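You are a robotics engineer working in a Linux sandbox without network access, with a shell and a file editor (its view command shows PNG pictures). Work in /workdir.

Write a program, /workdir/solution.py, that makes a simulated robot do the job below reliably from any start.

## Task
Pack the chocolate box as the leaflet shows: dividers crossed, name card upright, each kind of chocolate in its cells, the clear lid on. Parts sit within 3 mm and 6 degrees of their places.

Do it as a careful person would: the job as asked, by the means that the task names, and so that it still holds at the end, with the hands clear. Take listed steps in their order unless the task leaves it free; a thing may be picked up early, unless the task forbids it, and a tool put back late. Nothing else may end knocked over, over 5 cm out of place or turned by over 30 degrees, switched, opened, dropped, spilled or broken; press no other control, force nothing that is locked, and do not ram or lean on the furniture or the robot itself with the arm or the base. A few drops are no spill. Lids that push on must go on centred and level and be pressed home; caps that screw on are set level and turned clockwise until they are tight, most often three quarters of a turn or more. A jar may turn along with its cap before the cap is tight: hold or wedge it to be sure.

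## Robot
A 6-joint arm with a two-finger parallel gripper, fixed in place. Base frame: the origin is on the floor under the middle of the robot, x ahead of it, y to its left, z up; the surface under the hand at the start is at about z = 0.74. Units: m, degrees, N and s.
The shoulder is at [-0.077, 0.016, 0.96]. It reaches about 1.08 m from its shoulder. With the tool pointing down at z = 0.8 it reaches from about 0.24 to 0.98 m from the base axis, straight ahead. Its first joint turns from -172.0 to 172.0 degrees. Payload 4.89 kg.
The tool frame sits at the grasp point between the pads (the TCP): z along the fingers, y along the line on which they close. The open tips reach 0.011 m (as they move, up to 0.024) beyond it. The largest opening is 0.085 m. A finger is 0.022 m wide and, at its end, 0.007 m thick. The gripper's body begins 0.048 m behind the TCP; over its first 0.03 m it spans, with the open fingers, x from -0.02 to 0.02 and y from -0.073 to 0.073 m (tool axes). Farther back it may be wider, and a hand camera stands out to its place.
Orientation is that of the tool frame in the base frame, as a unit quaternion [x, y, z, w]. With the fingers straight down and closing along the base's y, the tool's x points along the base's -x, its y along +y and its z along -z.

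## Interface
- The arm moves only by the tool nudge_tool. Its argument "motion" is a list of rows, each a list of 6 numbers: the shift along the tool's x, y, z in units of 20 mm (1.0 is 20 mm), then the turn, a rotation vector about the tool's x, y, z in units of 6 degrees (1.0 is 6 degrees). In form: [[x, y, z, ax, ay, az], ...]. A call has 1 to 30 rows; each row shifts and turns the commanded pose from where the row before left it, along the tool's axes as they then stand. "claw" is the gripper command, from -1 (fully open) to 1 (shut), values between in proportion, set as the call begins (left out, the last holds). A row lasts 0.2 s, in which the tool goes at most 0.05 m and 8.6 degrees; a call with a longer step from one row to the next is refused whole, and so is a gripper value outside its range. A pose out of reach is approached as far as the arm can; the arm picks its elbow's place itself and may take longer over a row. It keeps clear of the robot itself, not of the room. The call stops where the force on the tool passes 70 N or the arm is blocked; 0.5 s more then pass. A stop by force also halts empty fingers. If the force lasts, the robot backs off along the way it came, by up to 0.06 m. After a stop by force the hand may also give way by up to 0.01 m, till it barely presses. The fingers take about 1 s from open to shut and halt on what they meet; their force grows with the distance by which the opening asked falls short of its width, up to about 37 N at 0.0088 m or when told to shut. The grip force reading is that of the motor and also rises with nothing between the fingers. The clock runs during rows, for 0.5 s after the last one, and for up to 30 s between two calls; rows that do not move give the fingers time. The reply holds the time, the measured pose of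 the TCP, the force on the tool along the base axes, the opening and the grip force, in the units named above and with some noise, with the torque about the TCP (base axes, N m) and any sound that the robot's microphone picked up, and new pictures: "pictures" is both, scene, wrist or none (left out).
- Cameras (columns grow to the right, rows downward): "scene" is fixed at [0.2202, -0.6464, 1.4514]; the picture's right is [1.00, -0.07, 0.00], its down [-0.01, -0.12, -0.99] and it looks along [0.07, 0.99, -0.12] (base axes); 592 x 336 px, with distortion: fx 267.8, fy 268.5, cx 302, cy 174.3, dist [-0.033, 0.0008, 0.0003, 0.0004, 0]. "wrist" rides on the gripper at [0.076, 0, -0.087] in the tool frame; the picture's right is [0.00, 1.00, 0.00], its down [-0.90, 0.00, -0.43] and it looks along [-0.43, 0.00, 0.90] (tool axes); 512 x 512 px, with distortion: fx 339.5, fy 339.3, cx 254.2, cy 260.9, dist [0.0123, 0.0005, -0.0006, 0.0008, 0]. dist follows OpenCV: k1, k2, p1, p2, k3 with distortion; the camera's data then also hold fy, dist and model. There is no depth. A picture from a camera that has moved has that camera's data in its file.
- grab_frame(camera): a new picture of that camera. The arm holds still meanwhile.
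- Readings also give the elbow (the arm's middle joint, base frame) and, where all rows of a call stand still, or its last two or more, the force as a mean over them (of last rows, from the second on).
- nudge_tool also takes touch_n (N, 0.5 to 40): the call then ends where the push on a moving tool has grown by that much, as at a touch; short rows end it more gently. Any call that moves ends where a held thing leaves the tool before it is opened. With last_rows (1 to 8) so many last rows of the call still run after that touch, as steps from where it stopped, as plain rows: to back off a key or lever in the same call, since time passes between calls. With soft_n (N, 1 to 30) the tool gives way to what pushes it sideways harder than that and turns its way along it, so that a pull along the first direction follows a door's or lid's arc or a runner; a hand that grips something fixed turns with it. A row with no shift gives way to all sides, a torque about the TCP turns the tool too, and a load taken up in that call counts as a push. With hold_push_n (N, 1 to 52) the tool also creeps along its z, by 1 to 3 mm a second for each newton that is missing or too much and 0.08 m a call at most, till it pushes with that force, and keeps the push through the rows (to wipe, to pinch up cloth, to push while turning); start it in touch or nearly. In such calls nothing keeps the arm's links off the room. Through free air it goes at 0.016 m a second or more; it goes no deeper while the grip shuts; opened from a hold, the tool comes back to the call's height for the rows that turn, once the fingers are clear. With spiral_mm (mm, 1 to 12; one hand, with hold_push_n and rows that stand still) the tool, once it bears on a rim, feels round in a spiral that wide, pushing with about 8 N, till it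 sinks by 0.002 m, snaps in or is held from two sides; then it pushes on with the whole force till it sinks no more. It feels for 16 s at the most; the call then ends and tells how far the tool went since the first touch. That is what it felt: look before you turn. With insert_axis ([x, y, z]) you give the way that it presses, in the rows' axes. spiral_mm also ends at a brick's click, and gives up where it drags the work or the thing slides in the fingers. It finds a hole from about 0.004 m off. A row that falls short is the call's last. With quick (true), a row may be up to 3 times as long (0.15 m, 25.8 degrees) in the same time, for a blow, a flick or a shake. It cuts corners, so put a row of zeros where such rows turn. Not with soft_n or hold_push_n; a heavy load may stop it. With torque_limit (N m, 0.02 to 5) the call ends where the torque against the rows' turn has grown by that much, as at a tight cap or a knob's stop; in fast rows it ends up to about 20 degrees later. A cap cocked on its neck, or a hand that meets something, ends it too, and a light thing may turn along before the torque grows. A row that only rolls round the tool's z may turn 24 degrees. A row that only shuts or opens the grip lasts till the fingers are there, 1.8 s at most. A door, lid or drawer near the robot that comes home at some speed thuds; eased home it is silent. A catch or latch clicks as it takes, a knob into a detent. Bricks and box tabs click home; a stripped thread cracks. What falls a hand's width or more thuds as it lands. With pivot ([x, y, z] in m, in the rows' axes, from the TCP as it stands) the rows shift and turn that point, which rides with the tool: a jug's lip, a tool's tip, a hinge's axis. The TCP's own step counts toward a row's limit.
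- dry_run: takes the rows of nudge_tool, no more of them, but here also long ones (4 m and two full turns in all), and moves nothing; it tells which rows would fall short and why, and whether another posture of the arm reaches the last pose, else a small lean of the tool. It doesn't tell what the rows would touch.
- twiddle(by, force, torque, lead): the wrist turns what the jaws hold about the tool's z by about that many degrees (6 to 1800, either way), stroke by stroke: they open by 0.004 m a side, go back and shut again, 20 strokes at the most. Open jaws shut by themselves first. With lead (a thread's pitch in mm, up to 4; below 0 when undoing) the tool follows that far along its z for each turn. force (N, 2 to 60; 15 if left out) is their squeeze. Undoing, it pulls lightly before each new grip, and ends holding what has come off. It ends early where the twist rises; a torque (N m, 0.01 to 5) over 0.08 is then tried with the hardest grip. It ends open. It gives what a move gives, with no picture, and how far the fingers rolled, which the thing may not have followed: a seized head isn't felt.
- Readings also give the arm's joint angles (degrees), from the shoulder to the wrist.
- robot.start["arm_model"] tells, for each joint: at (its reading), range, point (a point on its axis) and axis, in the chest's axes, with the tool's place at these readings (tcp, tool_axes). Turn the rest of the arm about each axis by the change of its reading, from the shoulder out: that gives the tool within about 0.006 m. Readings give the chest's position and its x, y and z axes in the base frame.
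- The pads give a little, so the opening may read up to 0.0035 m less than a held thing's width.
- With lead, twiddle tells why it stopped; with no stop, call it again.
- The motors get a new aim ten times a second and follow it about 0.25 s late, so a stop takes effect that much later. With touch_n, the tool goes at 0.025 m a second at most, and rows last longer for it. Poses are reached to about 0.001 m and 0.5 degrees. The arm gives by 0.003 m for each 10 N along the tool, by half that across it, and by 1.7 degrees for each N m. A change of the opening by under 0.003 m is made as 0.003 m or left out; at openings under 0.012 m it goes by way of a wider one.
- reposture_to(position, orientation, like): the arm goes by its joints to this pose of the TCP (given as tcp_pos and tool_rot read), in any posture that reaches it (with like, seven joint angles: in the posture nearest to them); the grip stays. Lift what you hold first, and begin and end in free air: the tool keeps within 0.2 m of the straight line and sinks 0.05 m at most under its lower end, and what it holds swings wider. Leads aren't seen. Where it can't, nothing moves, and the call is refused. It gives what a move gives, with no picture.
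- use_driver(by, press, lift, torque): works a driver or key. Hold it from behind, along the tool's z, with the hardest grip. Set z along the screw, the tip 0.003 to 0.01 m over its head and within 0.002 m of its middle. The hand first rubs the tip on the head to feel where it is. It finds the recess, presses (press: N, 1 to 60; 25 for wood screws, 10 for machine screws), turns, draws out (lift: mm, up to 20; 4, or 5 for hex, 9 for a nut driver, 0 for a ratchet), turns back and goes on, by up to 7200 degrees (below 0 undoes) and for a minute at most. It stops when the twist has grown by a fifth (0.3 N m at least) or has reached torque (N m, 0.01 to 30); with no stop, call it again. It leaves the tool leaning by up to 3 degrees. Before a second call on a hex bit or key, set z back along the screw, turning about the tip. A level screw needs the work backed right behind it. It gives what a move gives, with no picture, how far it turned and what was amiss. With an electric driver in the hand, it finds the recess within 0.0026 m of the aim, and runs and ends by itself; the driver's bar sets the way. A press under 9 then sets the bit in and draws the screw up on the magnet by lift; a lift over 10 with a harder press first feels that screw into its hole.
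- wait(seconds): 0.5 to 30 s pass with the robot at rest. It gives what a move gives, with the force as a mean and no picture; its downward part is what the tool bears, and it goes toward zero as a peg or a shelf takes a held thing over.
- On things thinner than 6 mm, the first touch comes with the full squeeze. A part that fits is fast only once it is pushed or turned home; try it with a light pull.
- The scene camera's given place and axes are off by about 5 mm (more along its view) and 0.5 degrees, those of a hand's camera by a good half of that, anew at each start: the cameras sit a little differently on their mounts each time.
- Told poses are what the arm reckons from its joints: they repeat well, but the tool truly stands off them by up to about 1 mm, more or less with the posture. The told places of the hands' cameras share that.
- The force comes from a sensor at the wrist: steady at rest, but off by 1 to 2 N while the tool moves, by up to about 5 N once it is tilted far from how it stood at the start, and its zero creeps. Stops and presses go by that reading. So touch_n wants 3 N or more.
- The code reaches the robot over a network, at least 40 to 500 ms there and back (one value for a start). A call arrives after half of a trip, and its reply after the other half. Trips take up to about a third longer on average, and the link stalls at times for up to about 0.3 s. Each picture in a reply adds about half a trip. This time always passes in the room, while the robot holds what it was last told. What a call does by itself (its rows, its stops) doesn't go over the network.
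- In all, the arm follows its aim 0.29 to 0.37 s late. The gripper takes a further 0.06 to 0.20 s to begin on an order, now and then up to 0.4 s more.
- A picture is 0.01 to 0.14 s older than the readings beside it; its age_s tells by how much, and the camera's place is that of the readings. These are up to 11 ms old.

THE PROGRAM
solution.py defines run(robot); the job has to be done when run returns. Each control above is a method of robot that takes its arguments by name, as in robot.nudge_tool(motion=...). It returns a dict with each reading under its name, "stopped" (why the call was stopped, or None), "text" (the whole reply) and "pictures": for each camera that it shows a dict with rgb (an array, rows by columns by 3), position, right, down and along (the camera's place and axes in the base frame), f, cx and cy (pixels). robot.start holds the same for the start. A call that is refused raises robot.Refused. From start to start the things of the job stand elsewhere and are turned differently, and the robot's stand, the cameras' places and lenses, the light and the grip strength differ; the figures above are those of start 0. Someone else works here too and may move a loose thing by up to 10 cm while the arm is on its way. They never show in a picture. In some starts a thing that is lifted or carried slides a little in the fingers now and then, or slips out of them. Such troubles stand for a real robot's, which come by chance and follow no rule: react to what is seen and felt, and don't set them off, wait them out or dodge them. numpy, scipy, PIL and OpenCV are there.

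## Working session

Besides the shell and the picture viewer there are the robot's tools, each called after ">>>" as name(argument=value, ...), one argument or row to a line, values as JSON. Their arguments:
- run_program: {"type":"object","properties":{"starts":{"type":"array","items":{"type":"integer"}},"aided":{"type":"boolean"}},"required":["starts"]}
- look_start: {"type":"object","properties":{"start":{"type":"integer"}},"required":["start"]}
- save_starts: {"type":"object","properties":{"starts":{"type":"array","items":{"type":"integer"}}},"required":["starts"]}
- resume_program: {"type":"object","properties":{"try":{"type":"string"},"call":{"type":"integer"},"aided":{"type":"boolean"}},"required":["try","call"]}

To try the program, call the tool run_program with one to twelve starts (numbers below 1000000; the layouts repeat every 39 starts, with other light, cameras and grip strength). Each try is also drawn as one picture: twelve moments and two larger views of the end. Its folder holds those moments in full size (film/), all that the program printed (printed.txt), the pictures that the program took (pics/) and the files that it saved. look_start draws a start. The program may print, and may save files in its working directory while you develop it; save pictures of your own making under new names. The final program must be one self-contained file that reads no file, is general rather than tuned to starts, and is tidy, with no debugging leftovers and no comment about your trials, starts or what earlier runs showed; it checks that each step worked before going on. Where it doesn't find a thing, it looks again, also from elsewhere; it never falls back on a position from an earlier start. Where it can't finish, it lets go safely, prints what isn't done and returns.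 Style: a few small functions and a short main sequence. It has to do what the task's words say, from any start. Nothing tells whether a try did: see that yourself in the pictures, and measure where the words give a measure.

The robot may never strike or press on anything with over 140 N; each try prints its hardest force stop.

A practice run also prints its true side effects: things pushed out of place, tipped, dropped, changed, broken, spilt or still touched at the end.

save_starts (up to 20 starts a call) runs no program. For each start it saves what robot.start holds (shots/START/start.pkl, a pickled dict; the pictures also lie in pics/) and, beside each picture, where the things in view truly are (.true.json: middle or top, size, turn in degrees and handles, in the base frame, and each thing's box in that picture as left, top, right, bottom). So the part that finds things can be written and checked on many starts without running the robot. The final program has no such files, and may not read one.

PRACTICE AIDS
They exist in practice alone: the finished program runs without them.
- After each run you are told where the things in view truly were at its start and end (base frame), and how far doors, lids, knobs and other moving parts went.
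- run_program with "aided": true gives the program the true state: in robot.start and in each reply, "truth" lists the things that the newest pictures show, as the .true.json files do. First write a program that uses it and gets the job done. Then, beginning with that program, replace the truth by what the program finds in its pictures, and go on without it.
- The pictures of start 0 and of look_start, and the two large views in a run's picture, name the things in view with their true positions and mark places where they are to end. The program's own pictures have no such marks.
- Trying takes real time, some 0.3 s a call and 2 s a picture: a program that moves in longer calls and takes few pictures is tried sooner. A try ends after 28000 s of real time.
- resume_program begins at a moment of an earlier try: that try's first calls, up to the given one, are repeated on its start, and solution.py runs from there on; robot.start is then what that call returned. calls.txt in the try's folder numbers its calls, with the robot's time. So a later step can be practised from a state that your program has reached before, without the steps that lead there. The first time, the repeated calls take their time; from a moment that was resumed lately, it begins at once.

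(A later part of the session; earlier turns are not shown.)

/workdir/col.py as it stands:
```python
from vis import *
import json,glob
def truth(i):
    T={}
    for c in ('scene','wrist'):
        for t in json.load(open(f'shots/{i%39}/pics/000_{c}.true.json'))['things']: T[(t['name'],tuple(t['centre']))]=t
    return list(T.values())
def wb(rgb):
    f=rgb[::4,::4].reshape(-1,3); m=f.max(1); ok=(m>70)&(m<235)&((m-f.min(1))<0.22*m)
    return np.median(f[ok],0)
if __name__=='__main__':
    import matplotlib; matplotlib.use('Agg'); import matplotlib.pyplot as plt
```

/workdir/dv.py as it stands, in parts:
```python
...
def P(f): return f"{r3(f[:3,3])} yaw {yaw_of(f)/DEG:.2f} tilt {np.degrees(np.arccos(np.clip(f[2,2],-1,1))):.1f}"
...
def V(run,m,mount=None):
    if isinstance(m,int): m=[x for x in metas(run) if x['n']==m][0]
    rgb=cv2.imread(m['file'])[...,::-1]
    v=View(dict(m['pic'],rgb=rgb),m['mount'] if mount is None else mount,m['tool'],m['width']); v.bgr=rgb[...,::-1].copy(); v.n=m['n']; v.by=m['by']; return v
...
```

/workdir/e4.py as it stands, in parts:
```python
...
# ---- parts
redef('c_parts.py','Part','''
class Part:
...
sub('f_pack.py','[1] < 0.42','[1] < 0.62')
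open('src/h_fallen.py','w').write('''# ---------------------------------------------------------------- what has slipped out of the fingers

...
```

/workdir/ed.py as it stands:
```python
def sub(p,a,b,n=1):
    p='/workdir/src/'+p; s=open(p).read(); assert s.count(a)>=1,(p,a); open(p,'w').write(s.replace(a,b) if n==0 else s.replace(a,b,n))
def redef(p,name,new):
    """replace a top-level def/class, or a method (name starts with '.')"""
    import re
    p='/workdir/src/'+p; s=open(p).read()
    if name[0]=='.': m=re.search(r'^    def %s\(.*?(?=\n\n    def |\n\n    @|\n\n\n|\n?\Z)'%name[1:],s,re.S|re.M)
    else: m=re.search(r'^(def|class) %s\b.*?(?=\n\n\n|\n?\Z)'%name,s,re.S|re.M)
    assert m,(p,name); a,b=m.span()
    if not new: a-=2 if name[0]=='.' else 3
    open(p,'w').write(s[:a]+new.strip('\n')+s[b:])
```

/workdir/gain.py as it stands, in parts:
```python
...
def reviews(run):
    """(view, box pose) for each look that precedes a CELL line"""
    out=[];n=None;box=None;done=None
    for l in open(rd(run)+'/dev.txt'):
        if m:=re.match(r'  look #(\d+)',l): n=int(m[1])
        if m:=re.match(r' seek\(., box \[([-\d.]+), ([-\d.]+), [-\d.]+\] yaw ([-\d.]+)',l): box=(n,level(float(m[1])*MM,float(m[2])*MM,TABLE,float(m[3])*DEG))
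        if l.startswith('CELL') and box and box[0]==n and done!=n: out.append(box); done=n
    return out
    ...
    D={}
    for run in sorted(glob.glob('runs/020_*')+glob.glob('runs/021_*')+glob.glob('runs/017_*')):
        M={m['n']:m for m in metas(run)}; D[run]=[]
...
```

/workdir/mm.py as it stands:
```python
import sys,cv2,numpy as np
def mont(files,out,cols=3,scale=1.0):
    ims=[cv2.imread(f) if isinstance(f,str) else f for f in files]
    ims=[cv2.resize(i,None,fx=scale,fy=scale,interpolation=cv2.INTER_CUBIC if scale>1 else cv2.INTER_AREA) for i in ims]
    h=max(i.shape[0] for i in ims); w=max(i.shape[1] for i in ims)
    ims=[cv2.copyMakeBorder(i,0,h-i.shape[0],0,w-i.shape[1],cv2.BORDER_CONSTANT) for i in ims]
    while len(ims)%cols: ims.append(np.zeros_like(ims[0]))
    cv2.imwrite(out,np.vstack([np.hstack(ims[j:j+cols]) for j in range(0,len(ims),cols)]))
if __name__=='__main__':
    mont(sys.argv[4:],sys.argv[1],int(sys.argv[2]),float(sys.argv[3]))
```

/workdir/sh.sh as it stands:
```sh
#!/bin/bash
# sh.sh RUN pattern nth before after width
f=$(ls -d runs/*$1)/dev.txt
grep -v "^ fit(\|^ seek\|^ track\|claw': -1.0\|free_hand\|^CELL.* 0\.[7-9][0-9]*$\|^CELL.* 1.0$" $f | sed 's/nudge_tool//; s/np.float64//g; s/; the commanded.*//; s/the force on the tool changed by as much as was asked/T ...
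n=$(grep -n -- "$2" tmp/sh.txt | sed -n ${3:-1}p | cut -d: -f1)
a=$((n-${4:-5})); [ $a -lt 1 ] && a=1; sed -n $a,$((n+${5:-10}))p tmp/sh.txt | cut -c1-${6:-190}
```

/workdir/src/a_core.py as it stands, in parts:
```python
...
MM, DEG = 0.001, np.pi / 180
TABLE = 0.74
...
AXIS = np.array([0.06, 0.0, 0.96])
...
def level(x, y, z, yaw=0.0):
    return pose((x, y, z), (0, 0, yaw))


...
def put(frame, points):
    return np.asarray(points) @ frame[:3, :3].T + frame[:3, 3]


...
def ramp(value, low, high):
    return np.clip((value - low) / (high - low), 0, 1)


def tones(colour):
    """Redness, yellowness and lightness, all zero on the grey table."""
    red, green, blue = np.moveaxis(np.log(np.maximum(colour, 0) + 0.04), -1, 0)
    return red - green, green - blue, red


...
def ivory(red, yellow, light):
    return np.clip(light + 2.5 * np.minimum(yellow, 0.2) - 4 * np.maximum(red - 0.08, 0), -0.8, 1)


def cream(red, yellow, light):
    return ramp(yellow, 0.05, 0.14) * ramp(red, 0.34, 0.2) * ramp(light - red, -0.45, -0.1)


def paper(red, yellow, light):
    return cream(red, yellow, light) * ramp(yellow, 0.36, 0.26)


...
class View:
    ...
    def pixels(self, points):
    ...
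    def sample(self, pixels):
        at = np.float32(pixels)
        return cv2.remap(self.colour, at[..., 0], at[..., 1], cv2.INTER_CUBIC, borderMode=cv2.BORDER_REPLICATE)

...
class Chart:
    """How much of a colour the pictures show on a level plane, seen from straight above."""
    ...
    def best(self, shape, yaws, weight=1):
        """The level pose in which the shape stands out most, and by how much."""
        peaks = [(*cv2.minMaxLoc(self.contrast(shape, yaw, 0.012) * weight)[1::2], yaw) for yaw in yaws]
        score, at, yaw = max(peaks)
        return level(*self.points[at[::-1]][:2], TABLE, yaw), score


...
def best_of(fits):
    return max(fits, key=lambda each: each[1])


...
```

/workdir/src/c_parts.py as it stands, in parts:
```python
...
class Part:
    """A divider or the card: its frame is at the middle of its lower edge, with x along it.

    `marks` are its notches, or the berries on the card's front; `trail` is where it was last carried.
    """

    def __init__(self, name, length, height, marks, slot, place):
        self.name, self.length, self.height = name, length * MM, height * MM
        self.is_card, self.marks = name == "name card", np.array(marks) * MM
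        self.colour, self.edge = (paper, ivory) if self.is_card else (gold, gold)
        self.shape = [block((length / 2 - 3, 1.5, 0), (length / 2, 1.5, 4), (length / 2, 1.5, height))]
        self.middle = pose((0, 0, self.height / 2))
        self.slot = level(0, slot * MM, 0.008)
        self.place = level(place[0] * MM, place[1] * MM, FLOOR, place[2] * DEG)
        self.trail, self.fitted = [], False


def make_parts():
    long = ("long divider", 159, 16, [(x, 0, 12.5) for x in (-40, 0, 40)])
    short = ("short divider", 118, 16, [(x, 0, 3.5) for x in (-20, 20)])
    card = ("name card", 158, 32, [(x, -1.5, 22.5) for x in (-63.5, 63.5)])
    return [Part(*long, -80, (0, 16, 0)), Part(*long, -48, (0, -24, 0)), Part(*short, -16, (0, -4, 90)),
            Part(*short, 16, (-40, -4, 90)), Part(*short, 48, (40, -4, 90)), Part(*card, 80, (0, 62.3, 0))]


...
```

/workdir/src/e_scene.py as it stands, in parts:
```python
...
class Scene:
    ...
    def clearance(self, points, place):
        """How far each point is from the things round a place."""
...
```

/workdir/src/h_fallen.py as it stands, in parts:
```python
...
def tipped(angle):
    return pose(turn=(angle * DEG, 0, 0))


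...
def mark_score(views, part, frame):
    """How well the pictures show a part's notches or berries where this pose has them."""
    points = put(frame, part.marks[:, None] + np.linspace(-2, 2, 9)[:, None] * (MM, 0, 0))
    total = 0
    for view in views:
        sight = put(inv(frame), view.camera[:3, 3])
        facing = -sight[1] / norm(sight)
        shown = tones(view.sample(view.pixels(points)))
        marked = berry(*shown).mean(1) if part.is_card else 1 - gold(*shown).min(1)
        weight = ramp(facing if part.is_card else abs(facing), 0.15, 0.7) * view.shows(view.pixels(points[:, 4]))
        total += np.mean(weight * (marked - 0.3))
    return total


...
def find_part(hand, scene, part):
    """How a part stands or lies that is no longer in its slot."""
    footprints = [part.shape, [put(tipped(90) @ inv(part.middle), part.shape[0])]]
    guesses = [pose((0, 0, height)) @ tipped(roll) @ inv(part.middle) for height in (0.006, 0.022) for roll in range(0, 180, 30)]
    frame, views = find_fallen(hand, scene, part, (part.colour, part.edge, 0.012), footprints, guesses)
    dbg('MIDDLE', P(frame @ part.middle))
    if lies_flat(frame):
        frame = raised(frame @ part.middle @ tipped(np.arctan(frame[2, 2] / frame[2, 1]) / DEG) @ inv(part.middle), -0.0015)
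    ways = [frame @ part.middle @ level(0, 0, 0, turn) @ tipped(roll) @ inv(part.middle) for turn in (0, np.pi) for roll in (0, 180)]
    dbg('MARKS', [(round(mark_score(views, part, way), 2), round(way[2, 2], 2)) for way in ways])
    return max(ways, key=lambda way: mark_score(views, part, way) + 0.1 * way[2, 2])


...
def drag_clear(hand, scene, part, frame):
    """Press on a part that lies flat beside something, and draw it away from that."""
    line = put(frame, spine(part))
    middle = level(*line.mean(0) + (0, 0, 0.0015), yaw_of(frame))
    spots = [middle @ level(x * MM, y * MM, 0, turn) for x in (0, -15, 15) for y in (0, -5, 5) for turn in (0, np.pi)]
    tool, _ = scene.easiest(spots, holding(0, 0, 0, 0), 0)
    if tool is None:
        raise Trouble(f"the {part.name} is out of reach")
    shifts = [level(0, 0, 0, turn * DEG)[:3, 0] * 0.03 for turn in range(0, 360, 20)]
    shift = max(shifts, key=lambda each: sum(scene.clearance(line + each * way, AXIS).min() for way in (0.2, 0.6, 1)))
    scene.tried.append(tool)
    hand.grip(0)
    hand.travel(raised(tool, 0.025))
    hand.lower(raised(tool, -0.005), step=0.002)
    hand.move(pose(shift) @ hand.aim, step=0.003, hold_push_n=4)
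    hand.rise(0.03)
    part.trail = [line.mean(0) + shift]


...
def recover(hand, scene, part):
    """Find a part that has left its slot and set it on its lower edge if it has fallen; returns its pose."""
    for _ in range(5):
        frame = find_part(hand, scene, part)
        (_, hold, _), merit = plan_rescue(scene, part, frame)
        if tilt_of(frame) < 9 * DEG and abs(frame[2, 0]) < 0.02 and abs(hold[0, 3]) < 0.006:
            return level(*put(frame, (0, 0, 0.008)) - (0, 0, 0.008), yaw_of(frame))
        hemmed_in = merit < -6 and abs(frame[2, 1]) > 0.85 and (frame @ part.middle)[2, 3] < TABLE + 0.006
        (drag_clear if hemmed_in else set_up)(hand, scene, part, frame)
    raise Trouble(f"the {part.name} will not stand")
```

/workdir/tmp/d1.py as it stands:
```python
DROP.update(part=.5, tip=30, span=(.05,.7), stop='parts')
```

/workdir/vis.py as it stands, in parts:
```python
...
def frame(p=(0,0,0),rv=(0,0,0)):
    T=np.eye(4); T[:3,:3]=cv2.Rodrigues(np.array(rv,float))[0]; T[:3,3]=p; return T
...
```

View /workdir/tmp/m.png

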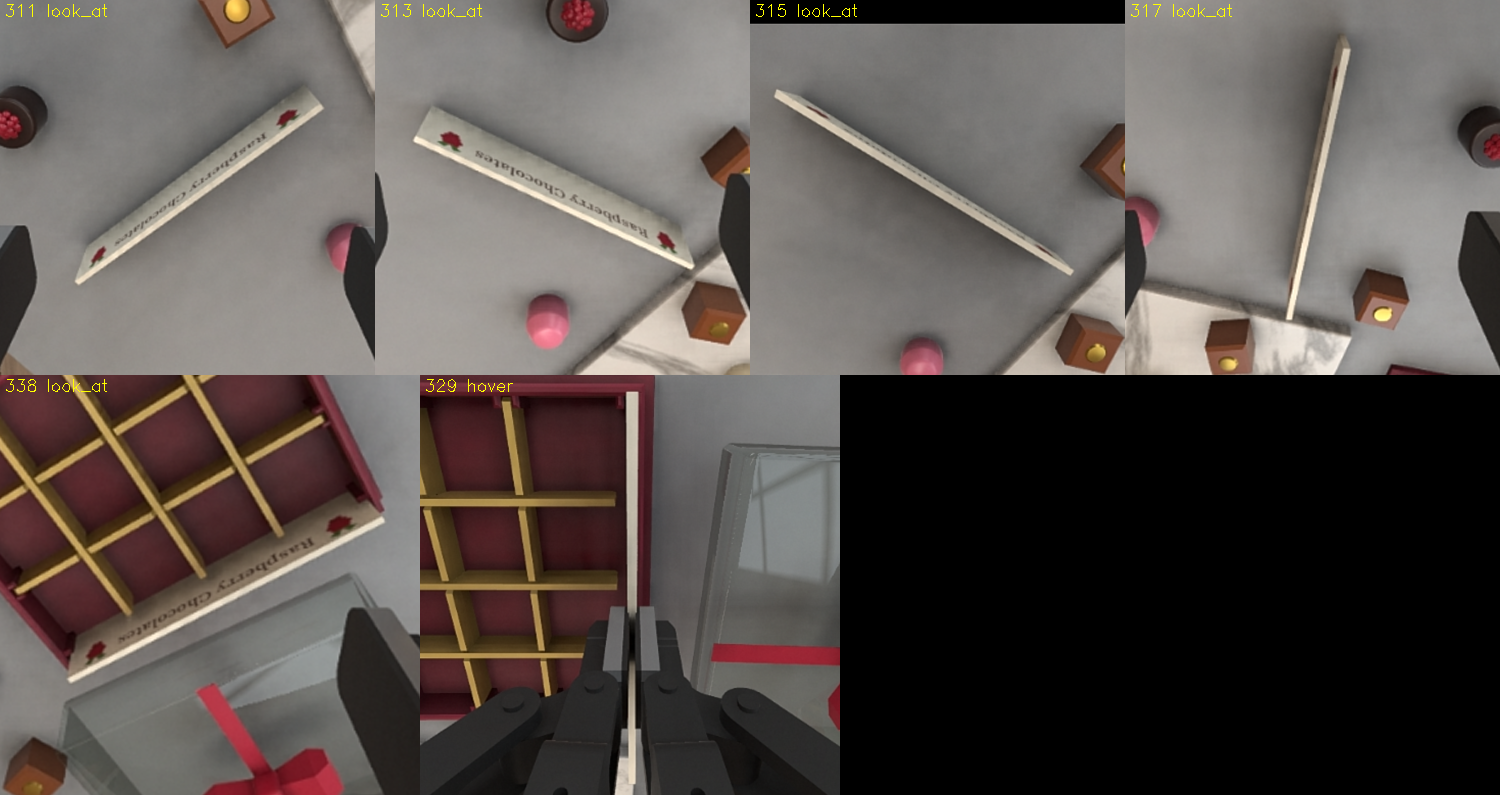

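```bash
cd /workdir && python - <<'E'
from ed import *
f='h_fallen.py'
sub(f,'''        facing = -sight[1] / norm(sight)
''','')
sub(f,"ramp(facing if part.is_card else abs(facing), 0.15, 0.7)","ramp(abs(sight[1]) / norm(sight), 0.15, 0.7)")
sub(f,"    ways = [frame @ part.middle @ level(0, 0, 0, turn) @ tipped(roll) @ inv(part.middle) for turn in (0, np.pi) for roll in (0, 180)]\n","    ways = [frame, frame @ part.middle @ tipped(180) @ inv(part.middle)]\n")
sub(f,'''        hemmed_in = merit < -6 and abs(frame[2, 1]) > 0.85 and (frame @ part.middle)[2, 3] < TABLE + 0.006
        (drag_clear if hemmed_in else set_up)(hand, scene, part, frame)''','''        (drag_clear if merit < -6 and abs(frame[2, 1]) > 0.8 else set_up)(hand, scene, part, frame)''')
sub(f,'''    shift = max(shifts, key=lambda each: sum(scene.clearance(line + each * way, AXIS).min() for way in (0.2, 0.6, 1)))''','''    above = line + (0, 0, 0.012)
    shift = max(shifts, key=lambda each: sum(scene.clearance(above + each * way, AXIS).min() for way in (0.2, 0.6, 1)))''')
sub('c_parts.py',"[(x, -1.5, 22.5) for x in (-63.5, 63.5)]","[(x, 0, 22.5) for x in (-63.5, 63.5)]")
sub('c_parts.py',"or the berries on the card's front;","or the berries printed on the card;")
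E
echo "DROP.update(part=.6, tip=35, span=(.05,1.0), stop='parts', seed=5)" > tmp/d1.py; python build.py tmp/drop.py tmp/d1.py;  ./sh.sh 027_start126 "not to be seen" 1 12 8 170
```

```text
1690 lines
 plan_rescue(., name card, [106.1, 598.1, 754.9] yaw 17.00 tilt 90.0) -> (([173.3, 635.4, 775.7] yaw -163.00 tilt 179.8, [75.0, -16.0, 21.1] yaw 180.00 tilt 90.0, 0.0430)
look #407
 plan_rescue(., name card, [106.1, 598.1, 754.9] yaw 17.00 tilt 90.0) -> (([173.3, 635.4, 775.7] yaw -163.00 tilt 179.8, [75.0, -16.0, 21.1] yaw 180.00 tilt 90.0, 0.0430)
   #408  {'claw': -0.012} tcp [0.4745, 0.3052, 0.983] F [-1.0, -0.3, 0.3] w 0.0432 g 0.2
   #411  {'touch_n': 4} tcp [0.1727, 0.6353, 0.7718] F [-0.8, -1.0, 0.8] w 0.0432 g 0.0
 lower(., [173.3, 635.4, 771.7] yaw -163.00 tilt 179.8) -> 0.0001
   #412  {'claw': 1.0} tcp [0.1727, 0.6352, 0.7719] F [-0.8, -1.0, 1.1] w 0.032 g 30.3
   #416  {'touch_n': 4} tcp [0.5863, 0.3425, 0.7637] F [-0.8, -0.4, 0.9] w 0.032 g 29.9 STOP stopped in row 16: TOUCH
 lower(., [586.0, 343.0, 750.6] yaw 176.39 tilt 180.0) -> 0.0131
   #417  {'claw': 0.035} tcp [0.5863, 0.3425, 0.7637] F [-0.5, -0.1, 0.5] w 0.0408 g 0.0
 set_up(., ., name card, [106.1, 598.1, 754.9] yaw 17.00 tilt 90.0) -> None
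look #423 #425 #427 #429 #431 #433 #435 #437 #439 #441 #443 #445 #447 #449 #451 #453 #455 #457 #459
 find_fallen TROUBLE the name card is not to be seen
 find_part TROUBLE the name card is not to be seen
 recover TROUBLE the name card is not to be seen
 fit_part TROUBLE the name card is not to be seen
look #462 #464 #466 #468 #470 #472 #474 #476 #478 #480 #482 #484 #486 #488 #490 #492 #494 #496 #498 #500
 find_fallen(., ., name card, (., ., 0.0120), ((#), (#)), ([0.0, 0.0, -10.0] yaw 0.00 tilt 0.0, [0.0, 8.0, -7.9] yaw 0.00 tilt 30.0, [0.0, 13.9, -2.0] yaw 0.00 tilt 60.0,
MIDDLE [512.2, 347.1, 743.5] yaw 176.62 tilt 94.5
MARKS [((0.0), (0.0)), ((-1.2), (-0.0)), ((2.8), (0.0)), ((0.0), (0.0))]
 find_part(., ., name card) -> [511.3, 331.1, 742.0] yaw -3.38 tilt 90.0
```

```bash
cd /workdir && python dv.py 027_start126 4 0.7 423 425 427 429 431 433 435 437 && echo ok
```

```text
ok
```

View /workdir/tmp/m.png

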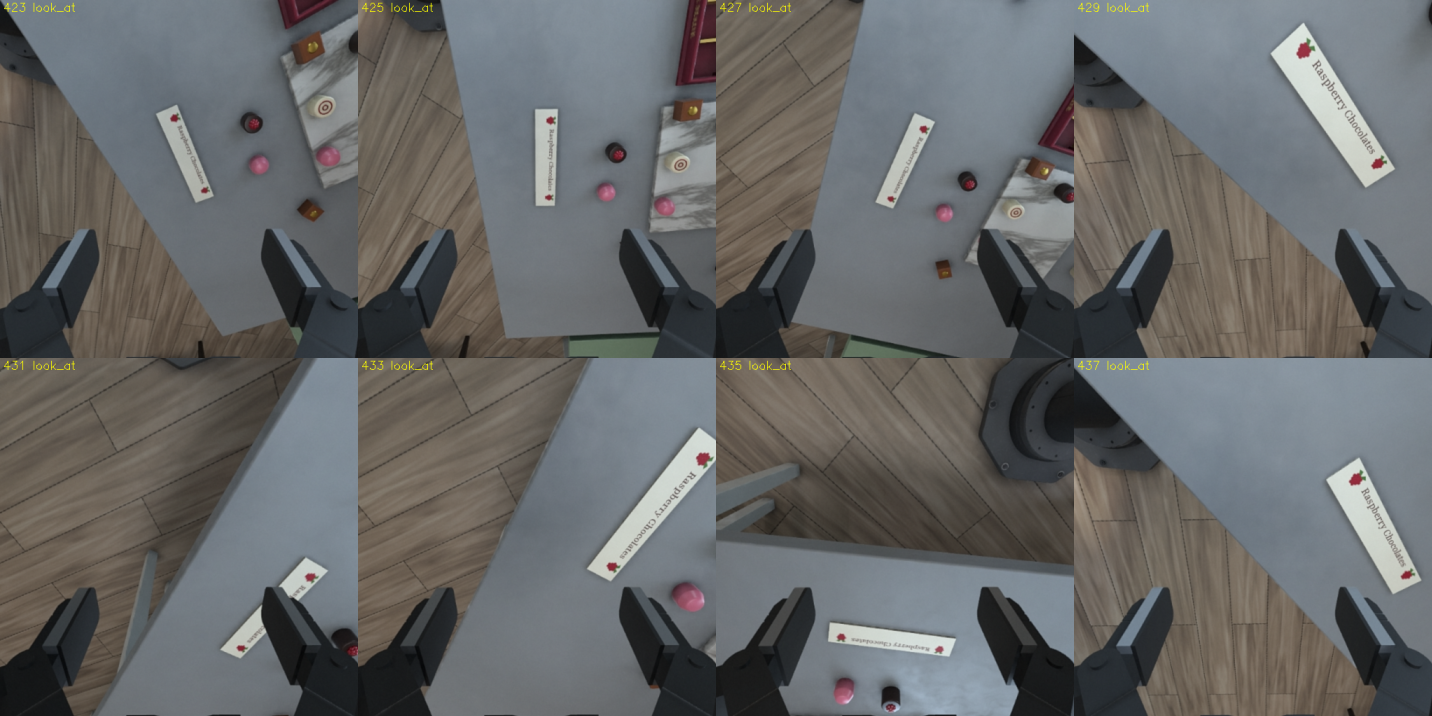

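```bash
cd /workdir && sed -n 1,40p dv.py && cat > t26.py <<'E'
from dv import *
def show(run,n,pts):
    v=V(run,n)
    for name,p in pts:
        px=v.pixels(np.array([p]))[None]; t=tones(v.sample(px)); print(run,n,name,[round(float(x[0,0]),2) for x in t],'paper %.2f ivory %.2f'%(paper(*t)[0,0],ivory(*t)[0,0]))
for n in (423,425,427,462): show('027_start126',n,[('card',(.512,.357,.743)),('floor',(.5,.18,.743)),('table',(.4,.36,.74))])
for n in (305,307,309,311): show('027_start124',n,[('card top',(.6026,.4135,.772)),('card face',(.6026,.4135,.75))])
E
python t26.py
```

```text
import pickle,numpy as np,cv2,time,glob,sys,os
from mm import mont
from col import truth
for _f in sorted(glob.glob('/workdir/src/[a-x]_*.py')): exec(compile(open(_f).read(),_f,'exec'))
def r3(x, k=1000, n=1): return np.round(np.array(x) * k, n).tolist()
def P(f): return f"{r3(f[:3,3])} yaw {yaw_of(f)/DEG:.2f} tilt {np.degrees(np.arccos(np.clip(f[2,2],-1,1))):.1f}"
def rd(run):
    return run if os.path.isdir(run) else sorted(glob.glob(f'/workdir/runs/*{run}'))[-1]
def metas(run):
    M=pickle.load(open(rd(run)+'/meta.pkl','rb'))
    F=sorted(glob.glob(rd(run)+'/pics/*_wrist.png'),key=lambda f:int(os.path.basename(f).split('_')[0]))
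    for m,f in zip(M,F[len(F)-len(M):]): m['file']=f
    return M
def V(run,m,mount=None):
    if isinstance(m,int): m=[x for x in metas(run) if x['n']==m][0]
    rgb=cv2.imread(m['file'])[...,::-1]
    v=View(dict(m['pic'],rgb=rgb),m['mount'] if mount is None else mount,m['tool'],m['width']); v.bgr=rgb[...,::-1].copy(); v.n=m['n']; v.by=m['by']; return v
def draw(v,shape,frame,col=(0,255,0),k=1,im=None):
    im=cv2.resize(v.bgr,None,fx=k,fy=k,interpolation=cv2.INTER_CUBIC) if im is None else im
    pts,_=silhouette(v,shape,frame)
    for p in v.pixels(put(frame,pts)): cv2.circle(im,tuple(np.int32(np.round((p+.5)*k-.5))),0 if k<2 else 1,col,-1)
    return im
def lab(v,im=None):
    im=v.bgr.copy() if im is None else im; cv2.putText(im,f'{v.n} {v.by}',(4,16),0,.55,(0,255,255),1); return im
if __name__=='__main__':
    run=sys.argv[1]; ns=[int(x) for x in sys.argv[4:]] or [m['n'] for m in metas(run)]
    mont([lab(V(run,n)) for n in ns],'/workdir/tmp/m.png',int(sys.argv[2]),float(sys.argv[3]))
027_start126 423 card [0.02, 0.07, 0.52] paper 0.21 ivory 0.69
027_start126 423 floor [0.13, 0.15, -0.05] paper 0.76 ivory 0.11
027_start126 423 table [-0.04, -0.04, 0.04] paper 0.00 ivory -0.06
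027_start126 425 card [0.02, 0.06, 0.56] paper 0.10 ivory 0.71
027_start126 425 floor [0.12, 0.14, -0.22] paper 0.33 ivory -0.00
027_start126 425 table [-0.05, -0.05, 0.07] paper 0.00 ivory -0.04
027_start126 427 card [0.02, 0.05, 0.54] paper 0.04 ivory 0.67
027_start126 427 floor [0.11, 0.14, 0.11] paper 0.96 ivory 0.31
027_start126 427 table [-0.05, -0.05, 0.12] paper 0.00 ivory 0.01
027_start126 462 card [-0.0, 0.01, 0.03] paper 0.00 ivory 0.05
027_start126 462 floor [-0.0, 0.01, 0.03] paper 0.00 ivory 0.05
027_start126 462 table [-0.0, 0.01, 0.03] paper 0.00 ivory 0.05
027_start124 305 card top [0.04, 0.08, 0.51] paper 0.34 ivory 0.71
027_start124 305 card face [0.01, 0.06, 0.11] paper 0.16 ivory 0.27
027_start124 307 card top [0.04, 0.07, 0.52] paper 0.26 ivory 0.70
027_start124 307 card face [0.0, 0.06, 0.12] paper 0.14 ivory 0.28
027_start124 309 card top [0.03, 0.07, 0.51] paper 0.24 ivory 0.69
027_start124 309 card face [-0.0, 0.06, 0.15] paper 0.11 ivory 0.30
027_start124 311 card top [0.05, 0.09, 0.52] paper 0.42 ivory 0.74
027_start124 311 card face [0.0, 0.06, 0.16] paper 0.16 ivory 0.32
```

```bash
cd /workdir && grep -n "paper\|FLOOR" src/*.py | cut -c1-140; cat > t27.py <<'E'
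from dv import *
import re
for d in sorted(glob.glob('runs/020_*')+glob.glob('runs/016_*')):
    L=open(d+'/dev.txt').read().splitlines(); n=None
    for i,l in enumerate(L):
        m=re.match(r'  look #(\d+)',l)
        if m: n=int(m[1])
        m=re.match(r' in_place\(., name card, box \[(.*?), (.*?), (.*?)\] yaw (\S+).*True',l)
        if m:
            box=level(float(m[1])/1e3,float(m[2])/1e3,TABLE,float(m[4])*DEG); v=V(d,n)
            pts=put(box,np.array([[(x,y,.037) for x in np.linspace(-.06,.06,20)] for y in np.linspace(.058,.066,17)]))
            t=np.array(tones(v.sample(v.pixels(pts)))); k=np.median(t[2],1).argmax()
            print(d[5:],np.median(t[:,k],1).round(2),end=' | '); break
E
python t27.py
```

```text
src/a_core.py:133:def paper(red, yellow, light):
src/c_parts.py:3:FLOOR = 0.005
src/c_parts.py:18:        self.colour, self.edge = (paper, ivory) if self.is_card else (gold, gold)
src/c_parts.py:22:        self.place = level(place[0] * MM, place[1] * MM, FLOOR, place[2] * DEG)
src/d_sweets.py:42:        self.place = level(-0.06 + 0.04 * column, 0.036 - 0.04 * row, FLOOR)
016_start101 [0.03 0.07 0.59] | 016_start102 [0.04 0.09 0.6 ] | 016_start103 [0.04 0.07 0.55] | 016_start104 [0.04 0.09 0.63] | 016_start105 [0.04 0.07 0.56] | 016_start106 [0.03 0.07 0.57] | 016_start107 [0.01 0.05 0.54] | 016_start108 [0.05 0.09 0.47] | 016_start109 [0.05 0.07 0.65] | 016_start110 [0.05 0.1  0.63] | 016_start111 [0.04 0.07 0.62] | 020_start100 [0.02 0.05 0.5 ] | 020_start103 [0.04 0.07 0.54] | 020_start117 [0.05 0.1  0.53] | 020_start118 [0.03 0.07 0.61] | 020_start119 [0.02 0.07 0.6 ] | 020_start120 [0.06 0.08 0.52] | 020_start121 [ 0.   -0.01  0.52] | 020_start122 [0.03 0.07 0.6 ] | 020_start123 [0.04 0.07 0.62] | 020_start124 [0.05 0.09 0.55] | 020_start125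 [0.05 0.07 0.59] | 020_start126 [0.04 0.08 0.65] | 
```

```bash
cd /workdir && python - <<'E'
from ed import *
sub('a_core.py',"    return cream(red, yellow, light) * ramp(yellow, 0.36, 0.26)","    return ramp(light, 0.15, 0.45) * ramp(np.hypot(red, yellow), 0.25, 0.15)")
E
python build.py tmp/drop.py tmp/d1.py; cat > t28.py <<'E'
from dv import *
part=make_parts()[-1]
fp=[part.shape, [put(tipped(90) @ inv(part.middle), part.shape[0])]]
for run,ns,p in (('027_start126',(423,425,427),(.512,.347)),('027_start124',(305,307,309),(.6026,.4135)),('027_start124',(273,275,277),(.309,.681))):
    for n in ns:
        c=Chart([V(run,n)],paper,np.r_[p,TABLE+.012],.2,.002)
        w=ramp(norm(c.points[...,:2]-p,axis=-1),.2,.08)
        f,s=best_of(c.best(sh,np.arange(0,180,4)*DEG,w) for sh in fp); print(run,n,P(f),round(s,2))
E
python t28.py
```

```text
1690 lines
027_start126 423 [508.0, 349.0, 740.0] yaw 176.00 tilt 0.0 0.81
027_start126 425 [508.0, 347.0, 740.0] yaw 176.00 tilt 0.0 0.81
027_start126 427 [510.0, 345.0, 740.0] yaw 176.00 tilt 0.0 0.82
027_start124 305 [608.6, 415.5, 740.0] yaw 96.00 tilt 0.0 0.6
027_start124 307 [610.6, 409.5, 740.0] yaw 96.00 tilt 0.0 0.61
027_start124 309 [608.6, 421.5, 740.0] yaw 96.00 tilt 0.0 0.62
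027_start124 273 [309.0, 689.0, 740.0] yaw 4.00 tilt 0.0 0.27
027_start124 275 [321.0, 683.0, 740.0] yaw 4.00 tilt 0.0 0.54
027_start124 277 [307.0, 681.0, 740.0] yaw 4.00 tilt 0.0 0.51
```

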